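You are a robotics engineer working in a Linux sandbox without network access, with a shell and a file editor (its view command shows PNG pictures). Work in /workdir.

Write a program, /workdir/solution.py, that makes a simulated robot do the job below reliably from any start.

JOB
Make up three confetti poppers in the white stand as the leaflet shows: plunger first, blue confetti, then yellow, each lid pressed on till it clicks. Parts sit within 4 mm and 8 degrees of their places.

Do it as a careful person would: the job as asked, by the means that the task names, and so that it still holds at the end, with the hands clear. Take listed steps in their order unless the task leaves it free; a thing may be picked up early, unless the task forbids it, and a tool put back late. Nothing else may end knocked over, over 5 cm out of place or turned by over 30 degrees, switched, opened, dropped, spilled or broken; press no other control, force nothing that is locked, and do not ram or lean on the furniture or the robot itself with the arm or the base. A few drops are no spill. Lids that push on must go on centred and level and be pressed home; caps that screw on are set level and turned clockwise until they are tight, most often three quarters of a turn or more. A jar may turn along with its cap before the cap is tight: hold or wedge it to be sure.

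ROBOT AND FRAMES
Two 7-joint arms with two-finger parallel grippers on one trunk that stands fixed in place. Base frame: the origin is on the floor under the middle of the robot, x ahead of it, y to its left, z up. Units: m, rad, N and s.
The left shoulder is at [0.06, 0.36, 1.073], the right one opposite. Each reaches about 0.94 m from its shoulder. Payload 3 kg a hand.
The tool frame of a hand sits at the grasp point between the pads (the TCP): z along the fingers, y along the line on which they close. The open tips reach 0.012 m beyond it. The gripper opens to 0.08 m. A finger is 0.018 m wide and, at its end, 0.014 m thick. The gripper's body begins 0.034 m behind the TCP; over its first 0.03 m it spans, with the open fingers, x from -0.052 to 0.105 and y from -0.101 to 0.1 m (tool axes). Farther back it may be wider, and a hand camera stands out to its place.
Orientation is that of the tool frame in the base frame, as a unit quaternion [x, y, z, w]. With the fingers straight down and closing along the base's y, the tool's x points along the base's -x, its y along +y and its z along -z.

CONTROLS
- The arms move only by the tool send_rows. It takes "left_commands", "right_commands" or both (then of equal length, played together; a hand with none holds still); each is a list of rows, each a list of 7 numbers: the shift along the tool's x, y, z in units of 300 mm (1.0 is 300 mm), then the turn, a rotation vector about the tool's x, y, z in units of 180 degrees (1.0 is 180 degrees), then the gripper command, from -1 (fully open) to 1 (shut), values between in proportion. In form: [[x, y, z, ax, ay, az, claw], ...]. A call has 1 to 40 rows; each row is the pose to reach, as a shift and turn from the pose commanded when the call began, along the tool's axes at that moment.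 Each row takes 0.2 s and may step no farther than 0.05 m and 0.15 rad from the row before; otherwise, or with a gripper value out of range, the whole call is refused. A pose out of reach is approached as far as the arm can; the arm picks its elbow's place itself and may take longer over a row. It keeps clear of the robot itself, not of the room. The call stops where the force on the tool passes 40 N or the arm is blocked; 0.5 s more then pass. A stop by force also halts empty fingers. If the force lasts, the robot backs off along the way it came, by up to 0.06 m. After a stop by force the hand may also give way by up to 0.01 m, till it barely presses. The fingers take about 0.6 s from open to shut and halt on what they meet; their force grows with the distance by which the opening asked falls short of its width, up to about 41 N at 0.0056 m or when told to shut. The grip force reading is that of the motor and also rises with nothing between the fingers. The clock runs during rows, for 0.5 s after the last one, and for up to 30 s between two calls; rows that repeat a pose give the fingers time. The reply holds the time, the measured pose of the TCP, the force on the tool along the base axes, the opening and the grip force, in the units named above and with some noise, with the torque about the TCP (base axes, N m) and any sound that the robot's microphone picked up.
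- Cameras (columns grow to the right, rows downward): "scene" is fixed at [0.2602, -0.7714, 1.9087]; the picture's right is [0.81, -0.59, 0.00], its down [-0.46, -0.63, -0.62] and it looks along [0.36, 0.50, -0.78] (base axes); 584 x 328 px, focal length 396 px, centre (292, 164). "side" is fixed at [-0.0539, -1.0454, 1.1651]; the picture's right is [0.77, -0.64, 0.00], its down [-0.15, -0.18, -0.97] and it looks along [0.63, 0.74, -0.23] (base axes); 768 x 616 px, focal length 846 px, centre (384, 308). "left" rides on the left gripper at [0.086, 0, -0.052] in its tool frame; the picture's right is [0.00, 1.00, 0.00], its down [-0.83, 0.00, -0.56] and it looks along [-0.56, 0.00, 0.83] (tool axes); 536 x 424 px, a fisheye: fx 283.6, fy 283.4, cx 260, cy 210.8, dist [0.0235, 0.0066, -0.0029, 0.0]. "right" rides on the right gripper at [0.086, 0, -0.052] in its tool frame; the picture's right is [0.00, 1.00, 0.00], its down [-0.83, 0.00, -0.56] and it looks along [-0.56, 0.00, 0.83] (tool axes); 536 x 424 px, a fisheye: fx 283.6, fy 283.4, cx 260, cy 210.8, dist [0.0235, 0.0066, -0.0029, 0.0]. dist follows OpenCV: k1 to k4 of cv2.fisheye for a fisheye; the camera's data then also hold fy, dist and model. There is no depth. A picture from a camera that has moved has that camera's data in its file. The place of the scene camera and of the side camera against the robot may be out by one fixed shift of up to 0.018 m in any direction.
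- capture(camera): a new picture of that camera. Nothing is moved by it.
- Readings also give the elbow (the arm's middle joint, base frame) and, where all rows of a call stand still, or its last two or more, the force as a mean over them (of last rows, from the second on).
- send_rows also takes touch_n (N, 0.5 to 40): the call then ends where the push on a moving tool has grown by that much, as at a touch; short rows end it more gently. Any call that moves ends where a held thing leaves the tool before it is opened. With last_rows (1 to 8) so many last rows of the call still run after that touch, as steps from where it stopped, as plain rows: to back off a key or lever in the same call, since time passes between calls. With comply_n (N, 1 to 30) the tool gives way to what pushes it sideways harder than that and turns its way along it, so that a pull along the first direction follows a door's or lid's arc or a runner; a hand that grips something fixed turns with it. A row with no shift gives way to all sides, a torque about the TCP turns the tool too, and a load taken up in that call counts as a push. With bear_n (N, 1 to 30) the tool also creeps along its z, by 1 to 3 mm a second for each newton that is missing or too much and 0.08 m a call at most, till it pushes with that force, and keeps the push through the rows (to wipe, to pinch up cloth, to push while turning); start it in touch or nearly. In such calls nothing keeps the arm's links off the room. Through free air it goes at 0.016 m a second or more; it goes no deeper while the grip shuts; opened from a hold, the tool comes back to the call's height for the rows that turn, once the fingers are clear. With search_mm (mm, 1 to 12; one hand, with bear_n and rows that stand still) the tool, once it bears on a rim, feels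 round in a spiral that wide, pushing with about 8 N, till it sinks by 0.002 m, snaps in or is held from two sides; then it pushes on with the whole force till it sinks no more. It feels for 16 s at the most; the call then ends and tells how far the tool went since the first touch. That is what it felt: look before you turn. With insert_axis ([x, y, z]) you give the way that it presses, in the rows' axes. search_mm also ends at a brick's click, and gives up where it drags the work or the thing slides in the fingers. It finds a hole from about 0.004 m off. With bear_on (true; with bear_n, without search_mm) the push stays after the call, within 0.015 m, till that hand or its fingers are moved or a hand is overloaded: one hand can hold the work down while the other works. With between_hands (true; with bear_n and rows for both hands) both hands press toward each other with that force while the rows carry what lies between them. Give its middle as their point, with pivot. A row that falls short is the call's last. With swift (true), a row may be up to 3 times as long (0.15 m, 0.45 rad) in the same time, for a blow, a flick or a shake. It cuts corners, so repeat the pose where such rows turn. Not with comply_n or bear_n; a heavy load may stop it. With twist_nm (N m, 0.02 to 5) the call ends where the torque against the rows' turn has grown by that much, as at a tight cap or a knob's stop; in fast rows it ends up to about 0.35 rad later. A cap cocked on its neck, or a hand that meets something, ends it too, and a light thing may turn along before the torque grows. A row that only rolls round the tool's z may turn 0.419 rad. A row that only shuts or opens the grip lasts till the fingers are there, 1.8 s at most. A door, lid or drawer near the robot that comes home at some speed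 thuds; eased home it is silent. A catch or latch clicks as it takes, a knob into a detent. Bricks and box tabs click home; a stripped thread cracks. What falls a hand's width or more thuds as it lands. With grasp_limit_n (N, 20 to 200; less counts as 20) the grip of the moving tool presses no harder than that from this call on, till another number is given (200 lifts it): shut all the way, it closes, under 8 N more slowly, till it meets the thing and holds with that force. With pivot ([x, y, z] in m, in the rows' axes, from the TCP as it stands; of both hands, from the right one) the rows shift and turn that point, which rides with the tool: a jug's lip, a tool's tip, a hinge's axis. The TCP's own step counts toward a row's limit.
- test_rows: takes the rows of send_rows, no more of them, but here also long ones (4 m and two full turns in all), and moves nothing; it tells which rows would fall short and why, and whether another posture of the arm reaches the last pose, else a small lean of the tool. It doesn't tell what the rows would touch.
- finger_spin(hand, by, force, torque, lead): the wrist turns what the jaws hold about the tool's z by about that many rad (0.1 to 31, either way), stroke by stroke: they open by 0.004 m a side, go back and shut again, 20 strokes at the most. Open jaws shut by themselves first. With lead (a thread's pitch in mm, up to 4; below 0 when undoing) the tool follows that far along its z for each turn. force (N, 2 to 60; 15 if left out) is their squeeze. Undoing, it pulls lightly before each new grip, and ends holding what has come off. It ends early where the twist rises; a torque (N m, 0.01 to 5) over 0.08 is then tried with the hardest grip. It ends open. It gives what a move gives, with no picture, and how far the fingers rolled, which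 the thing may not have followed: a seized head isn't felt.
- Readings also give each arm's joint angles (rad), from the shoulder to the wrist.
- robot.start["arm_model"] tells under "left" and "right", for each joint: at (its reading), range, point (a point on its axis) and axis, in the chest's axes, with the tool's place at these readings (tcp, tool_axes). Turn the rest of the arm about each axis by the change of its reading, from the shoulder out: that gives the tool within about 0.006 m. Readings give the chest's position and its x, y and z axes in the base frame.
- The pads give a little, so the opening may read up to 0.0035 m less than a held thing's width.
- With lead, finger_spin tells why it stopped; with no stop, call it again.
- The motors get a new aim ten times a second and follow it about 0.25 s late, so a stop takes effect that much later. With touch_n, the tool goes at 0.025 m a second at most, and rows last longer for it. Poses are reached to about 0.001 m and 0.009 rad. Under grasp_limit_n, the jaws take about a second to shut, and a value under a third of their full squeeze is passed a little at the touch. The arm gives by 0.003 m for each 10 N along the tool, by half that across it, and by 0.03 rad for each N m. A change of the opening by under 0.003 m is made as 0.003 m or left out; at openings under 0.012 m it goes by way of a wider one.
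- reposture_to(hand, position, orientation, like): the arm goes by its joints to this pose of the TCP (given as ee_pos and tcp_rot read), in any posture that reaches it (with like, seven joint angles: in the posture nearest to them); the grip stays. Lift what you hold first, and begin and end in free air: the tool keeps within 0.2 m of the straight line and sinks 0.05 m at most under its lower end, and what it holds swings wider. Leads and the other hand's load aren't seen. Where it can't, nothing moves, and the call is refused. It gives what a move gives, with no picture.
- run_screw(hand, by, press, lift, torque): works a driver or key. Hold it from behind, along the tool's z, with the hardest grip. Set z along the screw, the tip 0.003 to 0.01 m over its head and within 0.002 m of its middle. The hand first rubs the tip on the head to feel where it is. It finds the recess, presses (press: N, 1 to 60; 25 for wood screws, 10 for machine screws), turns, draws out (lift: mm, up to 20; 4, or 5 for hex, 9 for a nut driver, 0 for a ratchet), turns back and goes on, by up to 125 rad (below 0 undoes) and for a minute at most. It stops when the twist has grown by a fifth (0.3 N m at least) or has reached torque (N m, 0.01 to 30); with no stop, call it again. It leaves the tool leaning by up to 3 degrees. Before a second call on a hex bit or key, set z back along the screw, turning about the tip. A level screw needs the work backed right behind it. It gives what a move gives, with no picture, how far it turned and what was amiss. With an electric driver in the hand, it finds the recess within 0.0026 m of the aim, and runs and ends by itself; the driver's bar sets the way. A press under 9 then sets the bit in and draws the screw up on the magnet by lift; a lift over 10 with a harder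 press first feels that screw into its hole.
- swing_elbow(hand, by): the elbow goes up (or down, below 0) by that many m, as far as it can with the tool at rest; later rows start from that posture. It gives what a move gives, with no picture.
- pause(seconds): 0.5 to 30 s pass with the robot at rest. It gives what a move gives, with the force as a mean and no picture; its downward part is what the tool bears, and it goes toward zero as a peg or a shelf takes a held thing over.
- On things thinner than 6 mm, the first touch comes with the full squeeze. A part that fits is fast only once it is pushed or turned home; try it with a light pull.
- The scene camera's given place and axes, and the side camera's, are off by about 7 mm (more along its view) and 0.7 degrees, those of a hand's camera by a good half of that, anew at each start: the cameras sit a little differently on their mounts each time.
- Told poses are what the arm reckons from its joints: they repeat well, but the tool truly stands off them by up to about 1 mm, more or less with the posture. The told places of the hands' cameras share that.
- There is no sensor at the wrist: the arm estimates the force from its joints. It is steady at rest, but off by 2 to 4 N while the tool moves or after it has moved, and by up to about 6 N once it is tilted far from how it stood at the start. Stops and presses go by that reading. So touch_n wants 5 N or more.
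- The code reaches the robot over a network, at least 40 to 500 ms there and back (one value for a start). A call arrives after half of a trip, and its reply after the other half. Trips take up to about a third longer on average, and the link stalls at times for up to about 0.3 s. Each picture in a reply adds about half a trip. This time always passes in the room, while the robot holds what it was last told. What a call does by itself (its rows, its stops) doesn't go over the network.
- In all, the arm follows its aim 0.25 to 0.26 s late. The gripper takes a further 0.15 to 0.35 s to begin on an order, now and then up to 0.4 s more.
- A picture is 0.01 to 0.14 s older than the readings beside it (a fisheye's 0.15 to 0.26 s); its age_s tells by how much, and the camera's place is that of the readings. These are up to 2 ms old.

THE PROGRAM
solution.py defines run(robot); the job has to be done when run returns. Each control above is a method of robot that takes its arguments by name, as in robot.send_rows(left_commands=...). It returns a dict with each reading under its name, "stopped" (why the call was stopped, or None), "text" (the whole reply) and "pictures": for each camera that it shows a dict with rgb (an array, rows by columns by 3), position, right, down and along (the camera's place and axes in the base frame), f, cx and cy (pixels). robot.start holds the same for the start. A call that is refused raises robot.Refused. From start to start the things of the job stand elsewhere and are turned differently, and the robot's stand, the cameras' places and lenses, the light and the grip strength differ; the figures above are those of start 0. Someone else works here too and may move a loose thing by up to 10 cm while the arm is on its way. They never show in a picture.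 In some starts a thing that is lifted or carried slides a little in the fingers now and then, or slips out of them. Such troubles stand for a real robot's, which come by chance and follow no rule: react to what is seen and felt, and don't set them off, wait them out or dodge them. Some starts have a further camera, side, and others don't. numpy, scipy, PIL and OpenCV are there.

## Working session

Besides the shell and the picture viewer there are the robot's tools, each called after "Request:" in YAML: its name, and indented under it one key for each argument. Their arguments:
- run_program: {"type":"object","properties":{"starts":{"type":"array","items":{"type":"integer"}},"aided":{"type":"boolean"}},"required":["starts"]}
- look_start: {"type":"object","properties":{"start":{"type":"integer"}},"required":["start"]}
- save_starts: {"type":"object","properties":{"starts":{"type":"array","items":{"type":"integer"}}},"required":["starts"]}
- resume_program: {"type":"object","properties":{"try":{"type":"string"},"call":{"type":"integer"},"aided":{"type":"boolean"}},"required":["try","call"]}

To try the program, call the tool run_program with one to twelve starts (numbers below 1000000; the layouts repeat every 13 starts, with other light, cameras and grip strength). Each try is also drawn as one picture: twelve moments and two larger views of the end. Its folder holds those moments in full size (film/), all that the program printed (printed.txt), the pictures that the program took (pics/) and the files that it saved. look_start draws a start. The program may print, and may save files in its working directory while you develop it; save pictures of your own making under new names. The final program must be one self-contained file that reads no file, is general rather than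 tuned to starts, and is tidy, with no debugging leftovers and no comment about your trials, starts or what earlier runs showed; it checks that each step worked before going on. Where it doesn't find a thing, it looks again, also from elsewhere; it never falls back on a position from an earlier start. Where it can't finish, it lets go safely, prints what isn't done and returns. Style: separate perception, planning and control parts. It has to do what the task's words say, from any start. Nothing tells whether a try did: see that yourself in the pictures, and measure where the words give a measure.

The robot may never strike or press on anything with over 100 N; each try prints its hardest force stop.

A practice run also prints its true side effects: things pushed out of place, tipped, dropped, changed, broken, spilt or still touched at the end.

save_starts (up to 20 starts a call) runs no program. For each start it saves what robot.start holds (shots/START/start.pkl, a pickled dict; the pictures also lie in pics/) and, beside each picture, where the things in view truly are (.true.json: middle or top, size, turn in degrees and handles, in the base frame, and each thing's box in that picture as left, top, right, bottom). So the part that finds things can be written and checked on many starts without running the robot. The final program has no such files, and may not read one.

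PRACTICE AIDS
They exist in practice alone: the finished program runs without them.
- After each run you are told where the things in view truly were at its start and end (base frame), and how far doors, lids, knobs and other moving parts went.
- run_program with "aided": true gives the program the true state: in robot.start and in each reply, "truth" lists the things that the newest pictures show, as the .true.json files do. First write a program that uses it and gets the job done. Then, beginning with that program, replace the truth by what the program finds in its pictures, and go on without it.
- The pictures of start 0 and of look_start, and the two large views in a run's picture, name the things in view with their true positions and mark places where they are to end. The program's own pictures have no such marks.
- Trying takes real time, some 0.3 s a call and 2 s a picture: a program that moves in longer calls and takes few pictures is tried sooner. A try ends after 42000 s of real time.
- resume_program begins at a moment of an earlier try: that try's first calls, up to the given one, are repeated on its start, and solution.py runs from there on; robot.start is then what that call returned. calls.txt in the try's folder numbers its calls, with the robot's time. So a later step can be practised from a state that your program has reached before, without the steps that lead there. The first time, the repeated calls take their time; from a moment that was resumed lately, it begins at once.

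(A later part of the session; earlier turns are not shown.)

```bash
cd /workdir && cat src/40_scene.py src/20_models.py
```

```text
# ---------------------------------------------------------------- what is known of the bench

ASSEMBLY = (TUBE, PLUNGER, BLUE, YELLOW, LID)
CEILING = 0.095
TUBE_RIM = TUBE.top
PLUNGER_NECK = PLUNGER.top - DISC_THICKNESS

# Heights of a part's middle over that of its tube: where it ends, and where the hand lets go of it.
SEATS = {TUBE: 0.0, PLUNGER: TUBE_FLOOR - PLUNGER_NECK, BLUE: TUBE_FLOOR + DISC_THICKNESS + BLUE.top,
         YELLOW: TUBE_FLOOR + DISC_THICKNESS + 3 * BLUE.top, LID: TUBE_RIM - 0.003}
RELEASES = {TUBE: 0.0, PLUNGER: TUBE_RIM - PLUNGER_NECK + 0.001, BLUE: TUBE_RIM + 0.005, YELLOW: TUBE_RIM + 0.005,
            LID: SEATS[LID]}
# Where in the tube's frame a part first has to find its way in.
MOUTHS = {TUBE: TUBE_FOOT, PLUNGER: TUBE_FLOOR, BLUE: TUBE_RIM, YELLOW: TUBE_RIM, LID: TUBE_RIM}


class Scene:
    """The board, the stand, the loose parts, and the parts fitted so far at each of the stand's holes."""

    def __init__(self, board, stand):
        self.board, self.stand = board, stand
        self.loose = []
        self.poppers = [[] for _ in HOLE_ROW]
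        self.setbacks = []  # tool poses at which a step has failed

    def seat(self, hole, height=0.0):
        """The pose at that height over the middle of a tube that sits in the hole."""
        return self.stand.pose @ Pose([0.0, HOLE_ROW[hole], STAND_HEIGHT - TUBE_FOOT + height])

    def fitted(self):
        return [Body(shape, self.seat(hole, SEATS[shape]))
                for hole, shapes in enumerate(self.poppers) for shape in shapes]

    def due(self, hole):
        """The shape that comes next at the hole, or None if its popper has all its parts."""
        return (ASSEMBLY + (None,))[len(self.poppers[hole])]

    def missing(self, shape):
        """How many parts of the shape are neither fitted nor known to lie somewhere."""
        return len(HOLE_ROW) - sum(body.shape is shape for body in self.fitted() + self.loose)

    def is_on_stand(self, part):
        return self.stand.pose.local(part.pose.p)[2] > STAND_HEIGHT

    def bodies(self, without=None):
        return [body for body in [self.board, self.stand] + self.fitted() + self.loose if body is not without]

    def blockers(self, without=None):
        return [solid for body in self.bodies(without) for solid in body.opaque()]

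    def furniture(self):
        return [solid.moved(self.board.pose) for solid in KEEP_OUT]

    def surroundings(self, place, without=None):
        """For a part at that place: what carries it, which the hand may come close to, and what it keeps off."""
        ground, obstacles = [BENCH.moved(self.board.pose)], self.furniture()
        for body in self.bodies(without):
            solids = body.solids()
            if body is self.board:
                ground.append(solids.pop(0))
            holds = body.shape is TUBE and body not in self.loose and solids[1].distance(place.pose.p) < 0.015
            (ground if holds else obstacles).extend(solids)
        return ground, obstacles

    def skyline(self):
        """The layer in which loose parts may stand, and all that stands out of it."""
        layer = box((-0.22, 0.22), (-0.47, 0.72), (-0.07, CEILING)).moved(self.board.pose)
        tall = [body for body in self.fitted() if body.shape in (TUBE, LID)]
        tall += [body for body in self.loose if layer.distance(body.at(body.shape.top)) > 0.0]
        return [layer] + [solid for body in tall for solid in body.solids()]

    def traffic(self):
        """What a travelling hand keeps clear of."""
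        return self.skyline() + [BENCH.moved(self.board.pose)] + self.furniture()
# ---------------------------------------------------------------- models of the kit and the robot

class RoundShape:
    """A part that is round about its z, which points up once it is fitted. The origin is its middle.

    Sections are (radius, from, to). Those that are seen, or clear, stop short of bevels; rings are further edges.
    """

    def __init__(self, name, sections, seen, clear=(), rings=()):
        self.name = name
        self.solids = [cylinder(r, ends) for r, *ends in sections]
        self.opaque = [cylinder(r, ends) for r, *ends in seen]
        self.radius = max(section[0] for section in sections)
        self.top = max(section[2] for section in sections)
        self.sections = sections
        self.flanks = list(seen) + list(clear)
        rings = [(r, z) for r, *ends in self.flanks for z in ends] + list(rings)
        self.rings = np.concatenate([circle_outline(z * UP, r, int(20 + 800 * r)) for r, z in rings])

    def outline(self, eye):
        return np.concatenate([self.rings] + [flank_outline(eye, r, (a, b), int(2 + 250 * (b - a)))
                                              for r, a, b in self.flanks])


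class FlatShape:
    """A fixture of blocks whose top faces and drilled holes give its outline."""

    def __init__(self, name, blocks, holes, hidden=()):
        self.name = name
        self.solids = self.opaque = [box(*block) for block in list(blocks) + list(hidden)]
        self.edges = np.concatenate([rectangle_outline(x, y, z[1], 0.01) for x, y, z in blocks]
                                    + [circle_outline(centre, r, int(8 + 1900 * r)) for centre, r in holes])

    def outline(self, eye):
        return self.edges


HOLE_ROW = (-0.085, 0.0, 0.085)
BOARD_THICKNESS = 0.009
STAND_HEIGHT = 0.082
NOZZLE_FOOT, TUBE_FOOT, TUBE_FLOOR = -0.0415, -0.0285, -0.0225
TUBE_BORE, DISC_THICKNESS = 0.021, 0.008

BOARD = FlatShape("board",
                  [((-0.16, 0.16), (-0.43, 0.43), (-BOARD_THICKNESS, 0.0)),
                   ((-0.075, -0.045), (0.175, 0.395), (0.0, 0.040)),
                   ((0.068, 0.122), (0.165, 0.405), (0.0, 0.016))],
                  [((-0.06, 0.285 + y, 0.040), 0.0033) for y in HOLE_ROW]
                  + [((0.095, 0.285 + y, 0.016), 0.0085) for y in HOLE_ROW])
STAND = FlatShape("stand",
                  [((-0.032, 0.032), (-0.135, 0.135), (0.070, STAND_HEIGHT)),
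                   ((-0.05, 0.05), (-0.135, 0.135), (0.0, 0.012))],
                  [((0.0, y, STAND_HEIGHT), 0.0085) for y in HOLE_ROW],
                  [((-0.032, 0.032), (side * 0.123, side * 0.135), (0.0, 0.075)) for side in (-1, 1)])
TUBE = RoundShape("tube", [(0.008, NOZZLE_FOOT, TUBE_FOOT), (0.0235, TUBE_FOOT, 0.0415)],
                  [(0.008, -0.0408, TUBE_FOOT)], clear=[(0.0234, TUBE_FOOT, 0.0415)],
                  rings=[(TUBE_BORE, 0.0413), (0.0235, TUBE_FLOOR), (0.0032, TUBE_FOOT)])
NOZZLE = RoundShape("tube's nozzle", [(0.008, NOZZLE_FOOT, TUBE_FOOT)], [(0.008, -0.0408, TUBE_FOOT)])
PLUNGER = RoundShape("plunger", [(0.02, 0.032, 0.04), (0.003, -0.04, 0.032)],
                     [(0.0199, 0.032, 0.0398), (0.003, -0.0395, 0.032)])
STEM = RoundShape("plunger's stem", [(0.003, -0.04, 0.0)], [(0.003, -0.0395, 0.0)])
BLUE = RoundShape("blue confetti", [(0.019, -0.013, 0.013)], [(0.0187, -0.0126, 0.012)])
YELLOW = RoundShape("yellow confetti", [(0.019, -0.013, 0.013)], [(0.0187, -0.0126, 0.012)])
LID = RoundShape("lid", [(0.027, -0.006, 0.006)], [(0.0269, -0.006, 0.005)])

# The tilts at which the parts rest on level ground.
PLUNGER_LEAN = np.arctan2(2 * PLUNGER.top - DISC_THICKNESS, PLUNGER.radius - 0.003)
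RESTING_TILTS = {TUBE: (0.0, np.pi / 2, np.pi), PLUNGER: (PLUNGER_LEAN, np.pi), BLUE: (0.0, np.pi / 2),
                 YELLOW: (0.0, np.pi / 2), LID: (0.0, np.pi)}

BENCH = box((-0.20, 0.50), (-0.45, 0.75), (-0.06, -BOARD_THICKNESS))
# Room that the arms keep out of, in the frame of the board.
KEEP_OUT = [box((0.0, 0.15), (-0.425, 0.17), (0.0, 0.32)).moved(Pose([0.186, 0.0, -0.009], turn(0.47, 1))),  # leaflet
            box((0.174, 0.60), (-1.30, -0.468), (-0.75, 1.10)),  # shelves
            box((-0.75, -0.22), (0.70, 1.30), (-0.75, 0.33))]  # chair


class Body:
    """A shape at a pose in the base frame."""

    def __init__(self, shape, pose):
        self.shape, self.pose = shape, pose

    def solids(self):
        return [solid.moved(self.pose) for solid in self.shape.solids]

    def opaque(self):
        return [solid.moved(self.pose) for solid in self.shape.opaque]

    def at(self, height):
        """The point of its axis at that height over its origin."""
        return self.pose.p + height * self.pose.axis

    def lowest(self):
        """The height of a round body's lowest point."""
        slant = np.hypot(*self.pose.axis[:2])
        return min(self.at(z)[2] - radius * slant for radius, *ends in self.shape.sections for z in ends)


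PAD_CENTRE, PAD_HALF = 0.003, 0.009
FINGERTIP_EDGE = np.array([-0.008, 0.0, 0.012])
HAND_BODY = [box((-0.022, 0.022), (-0.102, 0.102), (-0.050, -0.034)),
             box((-0.030, 0.030), (-0.102, 0.102), (-0.110, -0.050)),
             box((-0.052, -0.028), (-0.017, 0.017), (-0.083, -0.044))]
HAND_FITTINGS = [box((0.075, 0.116), (-0.018, 0.018), (-0.085, -0.044)),  # camera
                 box((0.030, 0.080), (-0.008, 0.008), (-0.100, -0.068)),  # its stalk
                 box((-0.030, 0.030), (-0.090, 0.090), (-0.155, -0.110))]  # cable and grip


def finger_solids(opening):
    """The fingers in the tool frame, from the tips to the roots."""
    steps = [(PAD_HALF, (0.0, 0.0145), (-0.006, 0.012)), (0.010, (0.007, 0.021), (-0.017, -0.006)),
             (0.0105, (0.010, 0.026), (-0.034, -0.017))]
    return [box((-x, x), side * (opening / 2 + np.array(y)), z) for x, y, z in steps for side in (-1, 1)]


SIDES = {"left": 1, "right": -1}
JOINT_RANGE = np.array([[-2.862, 2.862], [-1.727, 1.727], [-2.862, 2.862], [0.5, 3.036],
                        [-2.862, 2.862], [-0.575, 3.124], [-3.647, 2.076]])
UPPER_ARM, FOREARM = np.array([0.0825, 0.0, 0.316]), np.array([-0.0825, 0.0, 0.384])
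WRIST_TO_TOOL = np.array([-0.088, 0.0, 0.207])


class ArmModel:
    """Kinematics of one arm. The left one is the mirror image of the right."""

    def __init__(self, name, start):
        self.side = SIDES[name]
        self.shoulder = np.array(start["chest position"]) + start["arm_model"][name]["point"][0]

    def forward(self, q):
        """Tool position, tool rotation, elbow and wrist for joint angles (... x 7)."""
        q, m = np.asarray(q, float), -self.side
        rot = turn(m * q[..., 0], 2) @ turn(q[..., 1], 1) @ turn(m * q[..., 2], 2)
        elbow = self.shoulder + rot @ UPPER_ARM
        rot = rot @ turn(q[..., 3], 1)
        wrist = elbow + rot @ FOREARM
        rot = rot @ turn(m * q[..., 4], 2) @ turn(q[..., 5], 1)
        return wrist + rot @ WRIST_TO_TOOL, rot @ turn(m * q[..., 6], 2), elbow, wrist

    def tool(self, q):
        return Pose(*self.forward(q)[:2])

    def postures(self, pose, step=0.02):
        """All postures that reach the pose, found in closed form for each angle of the last joint."""
        m = -self.side
        q7 = np.arange(*JOINT_RANGE[6], step)
        flange = pose.R @ turn(-m * q7, 2)
        span = pose.p - flange @ WRIST_TO_TOOL - self.shoulder
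        upper, fore = np.linalg.norm(UPPER_ARM), np.linalg.norm(FOREARM)
        bend = ((span ** 2).sum(1) - upper ** 2 - fore ** 2) / (2 * upper * fore)
        q4 = np.arccos(np.clip(bend, -1, 1)) + angle_between(UPPER_ARM, FOREARM)
        in_forearm = turn(-q4, 1) @ UPPER_ARM + FOREARM
        in_flange = np.einsum("nji,nj->ni", flange, span)
        ratio = in_forearm[:, 2] / np.hypot(in_flange[:, 0], in_flange[:, 2])
        keep = (np.abs(bend) < 1) & (np.abs(ratio) < 1)
        q7, q4, flange, in_forearm, in_flange, ratio = (a[keep] for a in (q7, q4, flange, in_forearm, in_flange, ratio))
        found = []
        for branch in (1, -1):
            q6 = np.arctan2(-in_flange[:, 0], in_flange[:, 2]) + branch * np.arccos(ratio)
            across = np.einsum("nij,nj->ni", turn(q6, 1), in_flange) * np.sign(in_forearm[:, :1])
            q5 = -np.arctan2(across[:, 1], across[:, 0])
            rot = flange @ turn(-q6, 1) @ turn(-q5, 2) @ turn(-q4, 1)
            for s in (1, -1):
                q1, q3 = np.arctan2(s * rot[:, 1, 2], s * rot[:, 0, 2]), np.arctan2(s * rot[:, 2, 1], -s * rot[:, 2, 0])
                q2 = s * np.arccos(np.clip(rot[:, 2, 2], -1, 1))
                found.append(np.stack([m * q1, q2, m * q3, q4, m * q5, (q6 + 2) % (2 * np.pi) - 2, q7], 1))
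        q = np.concatenate(found)
        return q[((q > JOINT_RANGE[:, 0]) & (q < JOINT_RANGE[:, 1])).all(1)]
```

```bash
cd /workdir && cat src/34_parts.py src/36_closeup.py
```

```text
# ---------------------------------------------------------------- perception: loose parts

TINTS = {BLUE: (0.95, -0.01), YELLOW: (-1.08, 0.38), LID: (-0.24, -0.39)}
SEARCH_AREA = ((-0.21, 0.24), (-0.47, 0.72))
CELL = 0.004


def likeness(view, shape):
    """Per pixel, from 0 to 255, how much it looks like the shape: its tint, or white in a patch of the right size."""
    if shape not in view.cache:
        off = np.linalg.norm((tint(view) - view.mount.white - TINTS.get(shape, 0.0)) * [1.0, 1.5], axis=2)
        like = np.clip((0.4 - off) / 0.1 if shape in TINTS else (0.22 - off) / 0.08, 0.0, 1.0)
        if shape not in TINTS:
            pale = paleness(view)
            window, contrast = (61, 0.14) if shape is PLUNGER else (27, 0.10)
            around = cv2.medianBlur((pale * 45).astype(np.uint8), window) / 45.0
            like = np.clip((pale - around - 0.04) / contrast, 0.0, like)
        if shape is TUBE:
            like = cv2.morphologyEx(like, cv2.MORPH_CLOSE, np.ones((9, 9), np.uint8))
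        view.cache[shape] = (255 * like).round().astype(np.uint8)
    return view.cache[shape]


def consensus(points, shape, views, blockers):
    """For each point, how far the views that see it agree that it has the shape's colour."""
    values = np.zeros((len(views), len(points)), np.float32)
    for value, view in zip(values, views):
        uv = view.project(points)
        value[:] = sample(likeness(view, shape), uv) * view.framed(uv) / 255
    likely = np.flatnonzero(values.sum(0) > 0.9)
    seen = np.array([view.sees(points[likely], blockers) for view in views])
    agreed = np.zeros(len(points), np.float32)
    agreed[likely] = (values[:, likely] * seen).sum(0) / np.maximum(seen.sum(0), 2.5)
    return agreed


class Volume:
    """The consensus on a colour over a grid in the board's frame."""

    def __init__(self, shape, views, board, fixtures, area, top):
        ticks = [np.arange(a, b, CELL) for a, b in (*area, (-0.006, top))]
        grid = board.pose.apply(np.stack(np.meshgrid(*ticks, indexing="ij"), -1))
        self.points, self.frame = grid.reshape(-1, 3), Pose(grid[0, 0, 0], board.pose.R)
        batches = np.array_split(self.points, 12)
        self.flat = np.concatenate([consensus(batch, shape, views, fixtures) for batch in batches])
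        self.values = self.flat.reshape(grid.shape[:3])
        self.erase(fixtures + [solid.moved(board.pose) for solid in KEEP_OUT], 0.002)

    def erase(self, solids, margin):
        for solid in solids:
            filled = np.flatnonzero(self.flat)
            self.flat[filled[solid.distance(self.points[filled]) < margin]] = 0.0

    def streaks(self, points):
        """How much the consensus at each point stands out from that around it."""
        ridges = np.maximum(self.values - ndimage.uniform_filter(self.values, 5), 0.0)
        return ndimage.map_coordinates(ridges, np.moveaxis(self.frame.local(points) / CELL, -1, 0), order=1)

    def peaks(self, size, count):
        """The middles of the densest blobs of about that size."""
        smooth = ndimage.gaussian_filter(self.values ** 2, size / CELL, mode="constant")
        tops = np.flatnonzero((smooth == ndimage.maximum_filter(smooth, 5)) & (smooth > 0.02))
        return self.points[tops[np.argsort(-smooth.ravel()[tops])[:count]]]


def directions(tilts, spacing):
    """Unit vectors at these tilts from the vertical, all round; in degrees."""
    rings = [(np.radians(tilt), max(1, round(360 * np.sin(np.radians(tilt)) / spacing))) for tilt in tilts]
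    return np.array([np.sin(tilt) * heading(2 * np.pi * k / count) + np.cos(tilt) * UP
                     for tilt, count in rings for k in range(count)])


def free_prior(body, shift=0.01, twist=0.2):
    """For a round part, whose turn about its own axis can't be seen."""
    return Prior(body.pose, shift, [twist, twist, 1e-3], body.pose.R)


def evidence(body, views, blockers=()):
    """The edge support of a round body; where a tube's clear wall is faint, its white nozzle counts as much."""
    support = edge_support(body, views, blockers)
    if body.shape is TUBE:
        return max(support, (support + edge_support(Body(NOZZLE, body.pose), views, blockers)) / 2)
    return support


def best_fits(candidates, views, blockers, shifts, keep=3):
    """The few distinct candidates that, shifted and aligned, the edges bear out best, as (support, body)."""
    ranked, fits = [], []
    for body in candidates:
        support = edge_support(body, views, blockers, shifts)
        ranked.append((support.max(), Body(body.shape, body.pose.shifted(shifts[support.argmax()]))))
    for _, body in sorted(ranked, key=lambda item: -item[0]):
        if len(fits) < keep and all(np.linalg.norm(body.at(-0.04) - fit.at(-0.04)) > 0.006
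                                    or np.linalg.norm(body.at(0.04) - fit.at(0.04)) > 0.016 for _, fit in fits):
            align({body: free_prior(body)}, views, blockers, (5, 4, 3, 2, 2))
            fits.append((evidence(body, views, blockers), body))
    return sorted(fits, key=lambda fit: -fit[0])


def coloured_guesses(shape, volume, seed):
    """Stacks or lids with their middle at the seed: upright, leaning or on their side."""
    return [Body(shape, Pose(seed, frame_along(axis))) for axis in directions((0, 22, 90), 30)]


def plunger_guesses(shape, volume, seed):
    """Plungers with the disc near the seed and the stem along a streak of white that leads away from it."""
    axes = directions(range(0, 181, 6), 6)
    centres = seed + shift_grid(0.012, 0.006, np.eye(3))
    stem = volume.streaks(centres[:, None, None] - axes[:, None] * np.linspace(0.022, 0.064, 7)[:, None])
    merit = np.sqrt(stem).mean(2)
    guesses = []
    while len(guesses) < 12 and merit.max() > 0.3:
        i, j = np.unravel_index(merit.argmax(), merit.shape)
        merit[:, axes @ axes[j] > 0.975] = 0.0
        guesses += [Body(shape, Pose(centres[i] - back * axes[j], frame_along(axes[j])))
                    for back in (0.024, 0.036, 0.048)]
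    return guesses


def tube_guesses(shape, volume, seed):
    """Tubes with the white nozzle at the seed."""
    return [Body(shape, Pose(seed + (0.036 - 0.007 * axis[2]) * axis, frame_along(axis)))
            for axis in directions((0, 90, 180), 8)]


# For each shape: how it is guessed from a seed, the seeds' size, how high they may lie, the height on its axis
# where its colour shows, and the least support that counts.
Search = collections.namedtuple("Search", "guesses size top mark least")
SEARCHES = {TUBE: Search(tube_guesses, 0.003, 0.085, -0.035, 0.21),
            PLUNGER: Search(plunger_guesses, 0.006, 0.085, 0.036, 0.40),
            BLUE: Search(coloured_guesses, 0.011, 0.035, 0.0, 0.42),
            YELLOW: Search(coloured_guesses, 0.011, 0.035, 0.0, 0.42),
            LID: Search(coloured_guesses, 0.014, 0.04, 0.0, 0.42)}


def witnesses(point, views):
    """The views that show a point from close by, of the camera that has most of them."""
    near = [view for view in views if np.linalg.norm(view.pose.p - point) < 0.5 and view.sees(point[None])[0]]
    return max(([view for view in near if view.mount is other.mount] for other in near), key=len, default=[])


def overlap(body, solids):
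    """How deep a round body lies in the solids; below 0, how far it is from them."""
    axis = np.linspace(-body.shape.top, body.shape.top, 9)[:, None] * UP
    points = body.pose.apply(np.concatenate([body.shape.rings[:, 0], axis]))
    return -min(solid.distance(points).min() for solid in solids)


def could_lie(body, board, others):
    """Whether a body rests on something, without being sunk into the bench or into another body."""
    bench, solids = BENCH.moved(board.pose), [solid for other in others for solid in other.solids()]
    return overlap(body, [bench] + solids) < 0.005 and overlap(body, [bench] + board.solids() + solids) > -0.008


def closed_side_up(lid, views, blockers):
    """The lid with its axis toward its closed side, which is evenly bright where the hollow side has shades."""
    face = np.concatenate([circle_outline(0.0 * UP, radius, 24)[:, 0] for radius in (0.008, 0.014, 0.018, 0.021)])
    votes = 0.0
    for view in views:
        facing = unit(view.pose.p - lid.pose.p) @ lid.pose.axis
        points = lid.pose.apply(face + np.sign(facing) * LID.top * UP)
        if abs(facing) > 0.3 and view.sees(points, blockers).all():
            votes += facing * np.sign(0.075 - np.log(sample(view.rgb, view.project(points)).sum(1) + 30.0).std())
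    return lid if votes >= 0.0 else Body(LID, lid.pose @ Pose(R=turn(np.pi, 0)))


def find_parts(shape, count, views, board, others, area=SEARCH_AREA, above=0.0):
    """Up to count parts of the shape that lie in the area (board frame), apart from the bodies known already."""
    search = SEARCHES[shape]
    blockers = [solid for body in [board] + others for solid in body.opaque()]
    volume = Volume(shape, views, board, blockers, area, search.top + above)
    volume.erase([solid for body in others for solid in body.solids()], 0.004)
    shifts = shift_grid(0.005, 0.0025, np.eye(3))
    fits = []
    for seed in volume.peaks(search.size, 14 + 4 * count):
        sure = [body for support, body in fits if support > max(search.least + 0.12, 0.4)]
        if len(sure) >= count or any(solid.distance(seed) < 0.006 for body in sure for solid in body.solids()):
            continue
        near = witnesses(seed, views)
        candidates = [body for body in search.guesses(shape, volume, seed) if body.lowest() > board.pose.p[2] - 0.025]
        for support, body in best_fits(candidates, near, blockers, shifts) if len(near) >= 2 else ():
            coloured = consensus(body.at(search.mark)[None], shape, near, blockers)[0] > 0.3
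            log('    cand', shape.name, support, coloured, could_lie(body, board, others), body.pose.p * 1e3)
            if support > search.least + (0.0 if coloured else 0.24) and could_lie(body, board, others):
                fits.append((support, closed_side_up(body, near, blockers) if shape is LID else body))
                break
        fits.sort(key=lambda fit: -fit[0])
        fits = [(support, body) for k, (support, body) in enumerate(fits)
                if all(overlap(body, better.solids()) < 0.005 for _, better in fits[:k])]
    return [body for _, body in fits[:count]]
# ---------------------------------------------------------------- perception: close looks

def refit(body, views, blockers, shift=0.002, twist=0.04):
    """A round body moved a little to agree with new views, and its support there."""
    fitted = Body(body.shape, body.pose)
    align({fitted: free_prior(body, shift, twist)}, views, blockers, (6, 4, 3, 2, 1.5))
    return fitted, evidence(fitted, views, blockers)


def rested(body, board):
    """The body set at its nearest resting tilt on what lies under it, the board or the bench."""
    axis = body.pose.axis
    tilt = min(RESTING_TILTS[body.shape], key=lambda tilt: abs(tilt - angle_between(axis, UP)))
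    level = np.sin(tilt) * unit(axis * [1, 1, 0]) + np.cos(tilt) * UP
    pose = Pose(body.pose.p, least_turn(axis, level) @ body.pose.R)
    over_board = (np.abs(board.pose.local(pose.p)) < BOARD.solids[0].half + 0.012)[:2].all()
    ground = board.pose.p[2] - (0.0 if over_board else BOARD_THICKNESS)
    return Body(body.shape, pose.shifted((ground - Body(body.shape, pose).lowest()) * UP))


def is_at_rest(body, board):
    """Whether the body lies, or very nearly so, as it would on level ground."""
    level = rested(body, board).pose
    return (np.linalg.norm(level.p - body.pose.p) < 0.004
            and angle_between(level.axis, body.pose.axis) < (0.12 if body.shape in TINTS else 0.06))


def shifted_onto_edges(body, views, blockers):
    shifts = shift_grid(0.009, 0.001)
    merit = edge_support(body, views, blockers, shifts) - 10.0 * np.linalg.norm(shifts, axis=1)
    return Body(body.shape, body.pose.shifted(shifts[merit.argmax()]))


def sight_part(part, views, board, blockers):
    """A loose part where the views show it: at rest on level ground, unless they speak for another height or tilt."""
    free, support = refit(shifted_onto_edges(part, views, blockers), views, blockers)
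    level = shifted_onto_edges(rested(part, board), views, blockers)
    align({level: Prior(level.pose, [0.003, 0.003, 5e-5], [1e-3, 1e-3, 0.04])}, views, blockers, (6, 4, 3, 2, 1.5))
    return level if evidence(level, views, blockers) > support - (0.08 if is_at_rest(part, board) else 0.0) else free


def refit_level(body, views, blockers, shift=0.002):
    fitted = Body(body.shape, body.pose)
    align({fitted: level_prior(body, shift, 0.001)}, views, blockers, (5, 4, 3, 2, 1.5))
    return fitted, edge_support(fitted, views, blockers)


def match_load(load, views, slides, angles):
    """A held part aligned to views in the tool frame, from the best of these slides and turns between the pads."""
    shifts = (slides[:, None] + shift_grid(0.002, 0.001, [(0.0, 1.0, 0.0)])).reshape(-1, 3)
    ranked = []
    for angle in np.radians(angles):
        pose = Pose(PAD_CENTRE * UP, turn(angle, 1)) @ Pose(-PAD_CENTRE * UP) @ load.pose
        merit = edge_support(Body(load.shape, pose), views, (), shifts)
        merit -= 0.2 * abs(angle) + 3.0 * np.linalg.norm(shifts, axis=1)
        ranked.append((merit.max(), Body(load.shape, pose.shifted(shifts[merit.argmax()]))))
    fitted = max(ranked, key=lambda item: item[0])[1]
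    align({fitted: Prior(fitted.pose, 0.001, [0.005, 0.008, 0.005])}, views, (), (4, 3, 2, 1.5, 1.5))
    return fitted, edge_support(fitted, views)


class Hold:
    """Where a part lies between the fingers (a body in the tool frame), and which way was down when it was taken."""

    def __init__(self, load, tool):
        self.load, self.down = load, -UP @ tool.R

    def fit(self, views):
        """The part as the views show it, its support, and whether it has slid.

        One camera tells depth poorly: a slide needs good evidence, and more still unless gravity explains it.
        """
        downs = unit(np.linspace(self.down, -UP @ views[-1].tool.R, 5) * [1, 0, 1])
        views = [view.in_tool_frame() for view in views]
        sinking = (downs[:, None] * np.arange(0.002, 0.018, 0.001)[:, None]).reshape(-1, 3)
        fits = [match_load(self.load, views, np.zeros((1, 3)), [0]), match_load(self.load, views, sinking, [0]),
                match_load(self.load, views, shift_grid(0.014, 0.002, np.eye(3)[[0, 2]]), range(-30, 31, 3))]
        best = np.argmax([support - doubt for (_, support), doubt in zip(fits, (0.0, 0.09, 0.2))])
        log('    fit', *[f'{s:.2f}' + fmt((b.pose.p - self.load.pose.p)[[0, 2]] * 1e3) for b, s in fits], np.degrees(to_rotvec(least_turn(self.load.pose.axis, fits[2][0].pose.axis)))[1])
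        return (*fits[best], best > 0)


def has_colour(body, views):
    """Whether the top of a coloured part shows its colour; a white one has none to show."""
    top = body.at(body.shape.top) + shift_grid(0.008, 0.004)
    return (body.shape not in TINTS
            or np.mean([sample(likeness(view, body.shape), view.project(top)) for view in views]) > 127)


def is_seated(body, views, blockers):
    """Whether the views show the part at its seat, rather than higher up or not at all."""
    heights, shifts = np.arange(-0.002, 0.04, 0.002), shift_grid(0.002, 0.001)
    if body.shape is PLUNGER:  # its disc is faint in the tube, but its stem hangs in plain sight under the stand
        log('    seated', edge_support(Body(STEM, body.pose), views, blockers, shifts).max())
        return edge_support(Body(STEM, body.pose), views, blockers, shifts).max() > 0.1
    support = [edge_support(Body(body.shape, body.pose.shifted(height * UP)), views, blockers, shifts).max()
               for height in heights]
    log('    seated', max(support), heights[np.argmax(support)], has_colour(body, views))
    return heights[np.argmax(support)] < 0.009 and max(support) > 0.25 and has_colour(body, views)


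def find_perched(shape, rim, views, blockers):
    """The part, if the views show one, that has stayed on or in the mouth of a tube instead of going down."""
    top = rim + 0.014 * UP
    guesses = [Body(shape, Pose(top - shape.top * axis, frame_along(axis))) for axis in directions((0, 8, 16, 24), 12)]
    support, body = best_fits(guesses, views, blockers, shift_grid(0.012, 0.002, np.eye(3)), keep=4)[0]
    log('    perched', support, (body.at(shape.top) - rim) * 1e3, np.degrees(np.arccos(body.pose.axis[2])))
    return [body] if support > 0.4 and has_colour(body, views) else []
```

```bash
cd /workdir && cat src/70_job.py
```

```text
# ---------------------------------------------------------------- the job: looking round

# Camera places over the board (x, y, height) with the hand's azimuth and pitch in degrees.
SURVEY = {"left": [((-0.07, 0.16, 0.28), -90, 0), ((-0.17, 0.05, 0.29), 175, 0), ((-0.17, 0.42, 0.27), 180, 0),
                   ((-0.04, 0.58, 0.27), 90, 5), ((0.07, 0.46, 0.28), 5, 25), ((0.07, 0.25, 0.28), -10, 25),
                   ((0.02, 0.02, 0.29), -25, 30)],
          "right": [((-0.17, -0.28, 0.28), 180, 0), ((-0.06, -0.42, 0.28), -90, 5), ((0.04, -0.33, 0.28), 5, 25),
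                    ((0.0, -0.10, 0.29), 25, 30)]}
SURVEY_SHIFTS = [(0.0, 0.0, 0.0), (-0.03, -0.07, 0.02), (-0.02, 0.07, -0.02)]
# Azimuths and pitches of the left hand for close views; those of the right hand are their mirror images.
STAND_VIEWS = [(-30, 45), (-90, 15), (-150, -25), (180, 0), (120, -25), (90, 10)]
MOUTH_VIEWS = [(-35, 20), (-70, 15), (0, 25), (-90, 10), (-55, 35), (-20, 40), (-120, 0)]
WALL_VIEWS = [(180, -20), (150, -20), (165, -15), (135, -20), (-150, -20), (120, -30)]
# The least edge support by which a thing counts as being where it is looked for.
PRESENT = {TUBE: 0.22, PLUNGER: 0.33, BLUE: 0.38, YELLOW: 0.38, LID: 0.38, STAND: 0.2}


class Lookout:
    """Moves the hand cameras about and keeps the scene up to date."""

    def __init__(self, robot, arms):
        self.arms = arms
        board = find_board([View(robot.start["pictures"][arm.name], arm.mount, arm.pose, arm.opening) for arm in arms])
        self.scene = Scene(board, Body(STAND, board.pose))
        self.rounds = itertools.cycle(SURVEY_SHIFTS)

    def park(self, but=None):
        for arm in self.arms:
            home = Pose([0.42, 0.45 * arm.model.side, 1.08], hand_axes(np.pi, 0.0))
            if arm is not but and np.linalg.norm(arm.pose.p - home.p) > 0.02 and not arm.go(home, self.scene.traffic()):
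                raise StepFailed(f"the {arm.name} arm has no clear way back")

    def tour(self, arm, poses):
        """Yields a picture from each of the poses that the arm can get to."""
        self.park(but=arm)
        arm.set_opening(FULL_OPENING)
        for pose in poses:
            if arm.go(pose, self.scene.traffic()):
                yield arm.look()

    def survey(self, arm, shift):
        board = self.scene.board.pose
        return list(self.tour(arm, [viewpoint(board.apply(eye) + shift, *angles) for eye, *angles in SURVEY[arm.name]]))

    def circle_stand(self, arm):
        side = arm.model.side
        top = self.scene.stand.pose.apply([0.0, 0.05 * side, STAND_HEIGHT])
        return list(self.tour(arm, [view_of(top, 0.2, side * azimuth, pitch) for azimuth, pitch in STAND_VIEWS]))

    def get_bearings(self):
        """Finds the board and the stand, calibrates both cameras on them, and finds the loose parts."""
        scene, (left, right), shift = self.scene, self.arms, next(self.rounds)
        views = {left: self.survey(left, shift)}
        settle(scene.board, views[left])
        scene.stand = find_stand(views[left], scene.board)
        views[left] += self.circle_stand(left)
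        views[right] = self.circle_stand(right) + self.survey(right, shift)
        fixtures = (scene.board, scene.stand)
        calibrate(fixtures, views[left] + views[right], left.mount, right.mount)
        log('bearings', [f'{edge_support(b, views[a]):.2f}' for a in self.arms for b in fixtures], scene.stand.pose.p * 1e3)
        if min(edge_support(body, views[arm]) for body in fixtures for arm in self.arms) < 1.5 * PRESENT[STAND]:
            left.mount.pose, right.mount.pose = Pose(), Pose()
            scene.board = find_board(views[left] + views[right])
            raise StepFailed("the stand or the board can't be made out")
        for arm in self.arms:
            arm.mount.white = white_of(scene.stand, views[arm])
        self.search(views[left] + views[right])

    def search(self, views):
        """Looks in the views for the parts that aren't accounted for: on the bench, then on top of the stand."""
        scene = self.scene
        x, y, _ = scene.board.pose.local(scene.stand.pose.p)
        for shape in (BLUE, YELLOW, LID, PLUNGER, TUBE):
            for area, above in ((SEARCH_AREA, 0.0), (((x - 0.07, x + 0.07), (y - 0.16, y + 0.16)), 0.15)):
                if scene.missing(shape):
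                    found = find_parts(shape, scene.missing(shape), views, scene.board, scene.bodies()[1:], area, above)
                    scene.loose += [sight_part(part, witnesses(part.pose.p, views), scene.board, scene.blockers())
                                    for part in found]
                    log('  found', shape.name, [fmt(scene.board.pose.local(b.pose.p) * 1e3) + f'{np.degrees(np.arccos(b.pose.axis[2])):.0f}' for b in found])

    def look_again(self):
        """A new survey, from other places than the last: follows the stand and the parts to where they are now.

        A part that shows only faintly at its place is searched for, and stays there if it is found nowhere else.
        """
        scene, shift = self.scene, next(self.rounds)
        views = [view for arm in self.arms for view in self.survey(arm, shift)]
        near = witnesses(scene.stand.at(STAND_HEIGHT), views)
        scene.stand, support = refit_level(scene.stand, near, scene.blockers(scene.stand))
        log('  stand', support, scene.stand.pose.p * 1e3)
        if support < 1.5 * PRESENT[STAND]:
            scene.stand = find_stand(views, scene.board)
        fits = [refit(part, witnesses(part.pose.p, views), scene.blockers(part)) for part in scene.loose]
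        log('  again', [f'{p.shape.name[:2]}{s*100:.0f}' for p, s in fits])
        scene.loose = [part for part, support in fits if support > SEARCHES[part.shape].least + 0.12]
        self.search(views)
        for part, support in fits:
            gone = support < 0.8 * PRESENT[part.shape] and witnesses(part.pose.p, views)
            if not gone and part not in scene.loose and scene.missing(part.shape):
                if could_lie(part, scene.board, scene.bodies()[1:]):
                    scene.loose.append(part)

    def hole_views(self, arm, shape, hole):
        """Yields up to three close views of a tube: into its mouth for a coloured part, else through its wall."""
        height, distance, angles = (TUBE_RIM, 0.15, MOUTH_VIEWS) if shape in TINTS else (TUBE_FOOT, 0.2, WALL_VIEWS)
        point, count = self.scene.seat(hole, height).p, 0
        for arm in sorted(self.arms, key=lambda other: other is not arm):
            poses = (view_of(point, distance, arm.model.side * azimuth, pitch) for azimuth, pitch in angles)
            for count, view in zip(range(1, 4), self.tour(arm, poses)):
                yield view
            if count:
                return

    def inspect(self, arm, shape, hole):
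        """Looks for a part at the hole; notes it as fitted if it sits in its place, as loose if it is perched above."""
        scene, views, seated = self.scene, [], False
        scene.poppers[hole].append(shape)
        try:
            for view in self.hole_views(arm, shape, hole):
                views.append(view)
                seated = is_seated(Body(shape, scene.seat(hole, SEATS[shape])), views, scene.blockers())
                if seated:
                    return True
        finally:
            if not seated:
                scene.poppers[hole].pop()
        if views and shape is not TUBE:
            scene.loose += find_perched(shape, scene.seat(hole, TUBE_RIM).p, views, scene.blockers())
        return False


# ---------------------------------------------------------------- the job: handling

ATTEMPTS = 5


class Job:
    """Fits the parts one by one, checks each step, and looks round anew after any that fails."""

    def __init__(self, robot):
        self.arms = [Arm(robot, name) for name in SIDES]
        self.lookout = Lookout(robot, self.arms)
        self.scene = self.lookout.scene
        self.clicked = set()
        self.hold = None
        self.upset = False
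        self.vain_searches = dict.fromkeys(ASSEMBLY, 0)

    def take(self, part, transfer):
        """Comes down on a part, correcting by two close looks, grips it and lifts it clear."""
        arm, pick, scene = transfer.arm, transfer.pick, self.scene
        self.lookout.park(but=arm)
        arm.set_opening(FULL_OPENING)
        arm.travel(pick.posture, scene.traffic())
        held, views = Body(part.shape, transfer.grip.hold.inverse()), []
        for above in (0.03, 0.0):
            views.append(arm.look())
            seen = sight_part(part, views, scene.board, scene.blockers(part))
            latest = evidence(seen, views[-1:], scene.blockers(part))
            log('  seen', latest, (seen.pose.p - part.pose.p) * 1e3, np.degrees(angle_between(seen.pose.axis, part.pose.axis)))
            if latest < PRESENT[part.shape]:
                scene.loose.remove(part)
                raise StepFailed("it is no longer where it was seen")
            if above:
                arm.set_opening(pick.opening)
            arm.approach(aimed(pick.tool, held, seen.pose).shifted(above * UP))
        arm.grasp(held, transfer.grip.width)
        self.hold = Hold(held, arm.pose)
        scene.loose.remove(part)
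        arm.withdraw(scene.skyline())

    def watch_load(self, arm):
        """A new view, in which the held part is found anew; a second view has to bear out that it has slid."""
        view = arm.look()
        load, support, slid = self.hold.fit([view])
        if slid or support < PRESENT[load.shape]:
            arm.slide(arm.pose.shifted(0.01 * UP))
            first, view = view, arm.look()
            load, support, slid = self.hold.fit([first, view])
        log('  load', 'SLID' if slid else '', support, (load.pose.p - self.hold.load.pose.p) * 1e3, np.degrees(to_rotvec(least_turn(self.hold.load.pose.axis, load.pose.axis))))
        if support < PRESENT[load.shape]:
            raise StepFailed("it can't be made out between the fingers")
        if slid:
            self.hold.load = load
        arm.load = load
        return view

    def set_down(self, arm, stance):
        """Lowers the held part till it bears, and lets go."""
        scene, goal = self.scene, stance.part.pose
        arm.withdraw(scene.skyline())
        arm.travel(stance.posture, scene.traffic())
        load = arm.load = self.hold.fit([arm.look()])[0]
        arm.approach(aimed(stance.tool, load, goal.shifted(0.008 * UP)))
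        arm.feel(aimed(stance.tool, load, goal.shifted(-0.002 * UP)), 0.005)
        log('  set down', ((arm.pose @ load.pose).p - goal.p) * 1e3, arm.force)
        arm.release()
        scene.loose.append(Body(load.shape, goal))
        self.upset = not is_at_rest(scene.loose[-1], scene.board)
        arm.withdraw(scene.skyline())

    def sight_mouth(self, arm, hole):
        """Where the held part is to be let go, corrected by a new view of it and, if in sight, of its opening."""
        view, scene, shape = self.watch_load(arm), self.scene, arm.load.shape
        held = Body(shape, arm.pose @ arm.load.pose).opaque()
        stand, support = refit_level(scene.stand, [view], held + scene.blockers(scene.stand))
        tube = Body(TUBE, Scene(scene.board, stand).seat(hole))
        mouths = [tube.at(MOUTHS[shape])]
        log('    stand', support, (tube.pose.p - scene.seat(hole).p) * 1e3)
        if shape is not TUBE:
            tube, tube_support = refit(tube, [view], held + scene.blockers(), 0.001, 0.01)
            support = max(support, tube_support)
            mouths.append(tube.at(MOUTHS[shape]))
            log('    tube', tube_support, (tube.at(MOUTHS[shape]) - scene.seat(hole, MOUTHS[shape]).p) * 1e3)
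        goal = scene.seat(hole, RELEASES[shape])
        if support >= PRESENT[STAND]:
            return goal.shifted(np.mean(mouths, 0) - scene.seat(hole, MOUTHS[shape]).p)
        if len(visible_outline(scene.stand, view, held)[0]) > 40:
            raise StepFailed("the stand is no longer where it was seen")
        return goal

    def enter(self, arm, stance, hole):
        """Brings the held part into its opening; where it meets the edge instead, tries beside that spot."""
        shape = arm.load.shape
        depth = MOUTHS[shape] + shape.top - RELEASES[shape]
        arm.travel(stance.posture, self.scene.traffic())
        for above in (0.012, 0.003):
            goal = self.sight_mouth(arm, hole)
            arm.approach(aimed(stance.tool, arm.load, goal.shifted((depth + above) * UP)))
        for peck in PECKS:
            goal = self.sight_mouth(arm, hole)
            tool = aimed(stance.tool, arm.load, beside(shape, goal, arm.pose.apply(CAMERA_IN_TOOL), peck))
            arm.feel(tool.shifted((depth + 0.002) * UP), 0.01)
            arm.feel(tool.shifted(-0.002 * UP) if shape is TUBE else tool, 0.005)
            short = arm.pose.p[2] - tool.p[2]
            log('  peck', peck, (arm.pose.p - tool.p) * 1e3, depth * 1e3)
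            if short < (0.0012 if shape is PLUNGER else 0.6 * depth):
                return tool
            arm.slide(arm.pose.shifted((depth + 0.003 - short) * UP), 0.02)
        raise StepFailed("it doesn't go in")

    def insert(self, arm, stance, hole):
        """Puts the held part in, lets go and checks that it sits; a lid is first pushed on as far as the grip holds."""
        shape, clicks = arm.load.shape, arm.clicks
        tool = self.enter(arm, stance, hole)
        if shape is LID and (arm.clicks > clicks or arm.press(9.0, tool.p[2] - 0.003)):
            self.clicked.add(hole)
        arm.release()
        arm.withdraw(self.scene.skyline() + Body(TUBE, self.scene.seat(hole, LID.top)).solids())
        if not self.lookout.inspect(arm, shape, hole):
            self.clicked.discard(hole)
            raise StepFailed("it doesn't sit in its place")

    def press_lid(self, hole):
        """Presses a lid home at its middle with the closed fingertips; one that won't click counts as loose again."""
        scene = self.scene
        top = scene.seat(hole, SEATS[LID] + LID.top).p
        for arm, (azimuth, pitch) in itertools.product(self.arms[::-1], ((35, 20), (70, 20), (20, 30), (50, 35))):
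            axes = hand_axes(np.radians(-arm.model.side * azimuth), np.radians(pitch))
            tool = Pose(top - axes @ FINGERTIP_EDGE, axes)
            self.lookout.park(but=arm)
            if arm.go(tool.shifted(0.03 * UP), scene.traffic()):
                arm.set_opening(0.0)
                arm.feel(tool.shifted(0.003 * UP))
                clicked = arm.press(32.0, tool.p[2] - 0.008)
                arm.withdraw(scene.skyline())
                if not clicked:
                    scene.loose.append(Body(scene.poppers[hole].pop(), scene.seat(hole, SEATS[LID])))
                    raise StepFailed("it didn't click")
                return self.clicked.add(hole)
        raise StepFailed("it is out of reach")

    def transfer(self, shape, hole):
        """One transfer: a part goes into its place, or to where it can be gripped better."""
        scene = self.scene
        parts = [part for part in scene.loose if part.shape is shape]
        parts = [part for part in parts if scene.is_on_stand(part)] or parts
        if not parts:
            self.vain_searches[shape] += 1
            raise StepFailed("none is to be seen")
        part, transfer, fitting = plan_step(self.arms, scene, parts, hole)
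        log('==', shape.name, hole, desc(transfer), fitting)
        if transfer is None:
            raise StepFailed("none lies where it can be gripped")
        arm, stance = transfer.arm, transfer.pick
        try:
            self.take(part, transfer)
            stance = transfer.place
            if fitting:
                self.insert(arm, stance, hole)
            else:
                self.set_down(arm, stance)
        except StepFailed:
            scene.setbacks.append(stance.tool)
            if arm.load:
                self.set_down(arm, transfer.pick)
            raise

    def clear_hands(self):
        for arm in self.arms:
            arm.let_go()
            arm.withdraw(self.scene.skyline())

    def recover(self):
        """Gets the hands clear and finds out where everything is now; a lost part may have fallen into its tube."""
        scene = self.scene
        self.clear_hands()
        self.lookout.look_again()
        for hole in range(len(HOLE_ROW)):
            shape = scene.due(hole)
            if shape and scene.missing(shape):
                self.lookout.inspect(self.arms[shape in TINTS], shape, hole)
        self.upset = False

    def fit(self, shape, hole):
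        """Gets a part of that shape into its place at the hole, with a few attempts."""
        scene = self.scene
        for _ in range(ATTEMPTS):
            try:
                if self.upset:
                    self.recover()
                if scene.due(hole) is shape and self.vain_searches[shape] <= len(SURVEY_SHIFTS):
                    self.transfer(shape, hole)
                if LID in scene.poppers[hole] and hole not in self.clicked:
                    self.press_lid(hole)
            except StepFailed as trouble:
                print(f"{shape.name} for popper {hole + 1}: {trouble}; looking again")
                log('  FAILED', trouble)
                self.upset = True

    def attempt(self, step):
        """Whether a step worked, with a few attempts."""
        for _ in range(ATTEMPTS):
            try:
                step()
                return True
            except StepFailed as trouble:
                print(f"Trouble: {trouble}")
                log('  FAILED', trouble)
        return False

    def work(self):
        """Each kind of part in the leaflet's order, going twice over the holes so that a failed one gets a new turn."""
        if self.attempt(self.lookout.get_bearings):
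            for shape in ASSEMBLY:
                for hole in 2 * ((2, 1, 0) if shape in TINTS else (0, 1, 2)):
                    self.fit(shape, hole)

    def finish(self):
        """Lets go, parks the hands and tells what has been done."""
        if not (self.attempt(self.clear_hands) and self.attempt(self.lookout.park)):
            print("Not done: the hands could not be parked.")
        for hole, popper in enumerate(self.scene.poppers):
            if len(popper) < len(ASSEMBLY):
                lacking = ", ".join(shape.name for shape in ASSEMBLY[len(popper):])
                print(f"Not done: popper {hole + 1} lacks its {lacking}.")
            elif hole not in self.clicked:
                print(f"Not done: the lid of popper {hole + 1} has not clicked.")
            else:
                print(f"Popper {hole + 1} is made up and its lid has clicked.")
        log('END', [len(p) for p in self.scene.poppers], self.clicked)


def run(robot):
    job = Job(robot)
    try:
        job.work()
    finally:
        job.finish()
```

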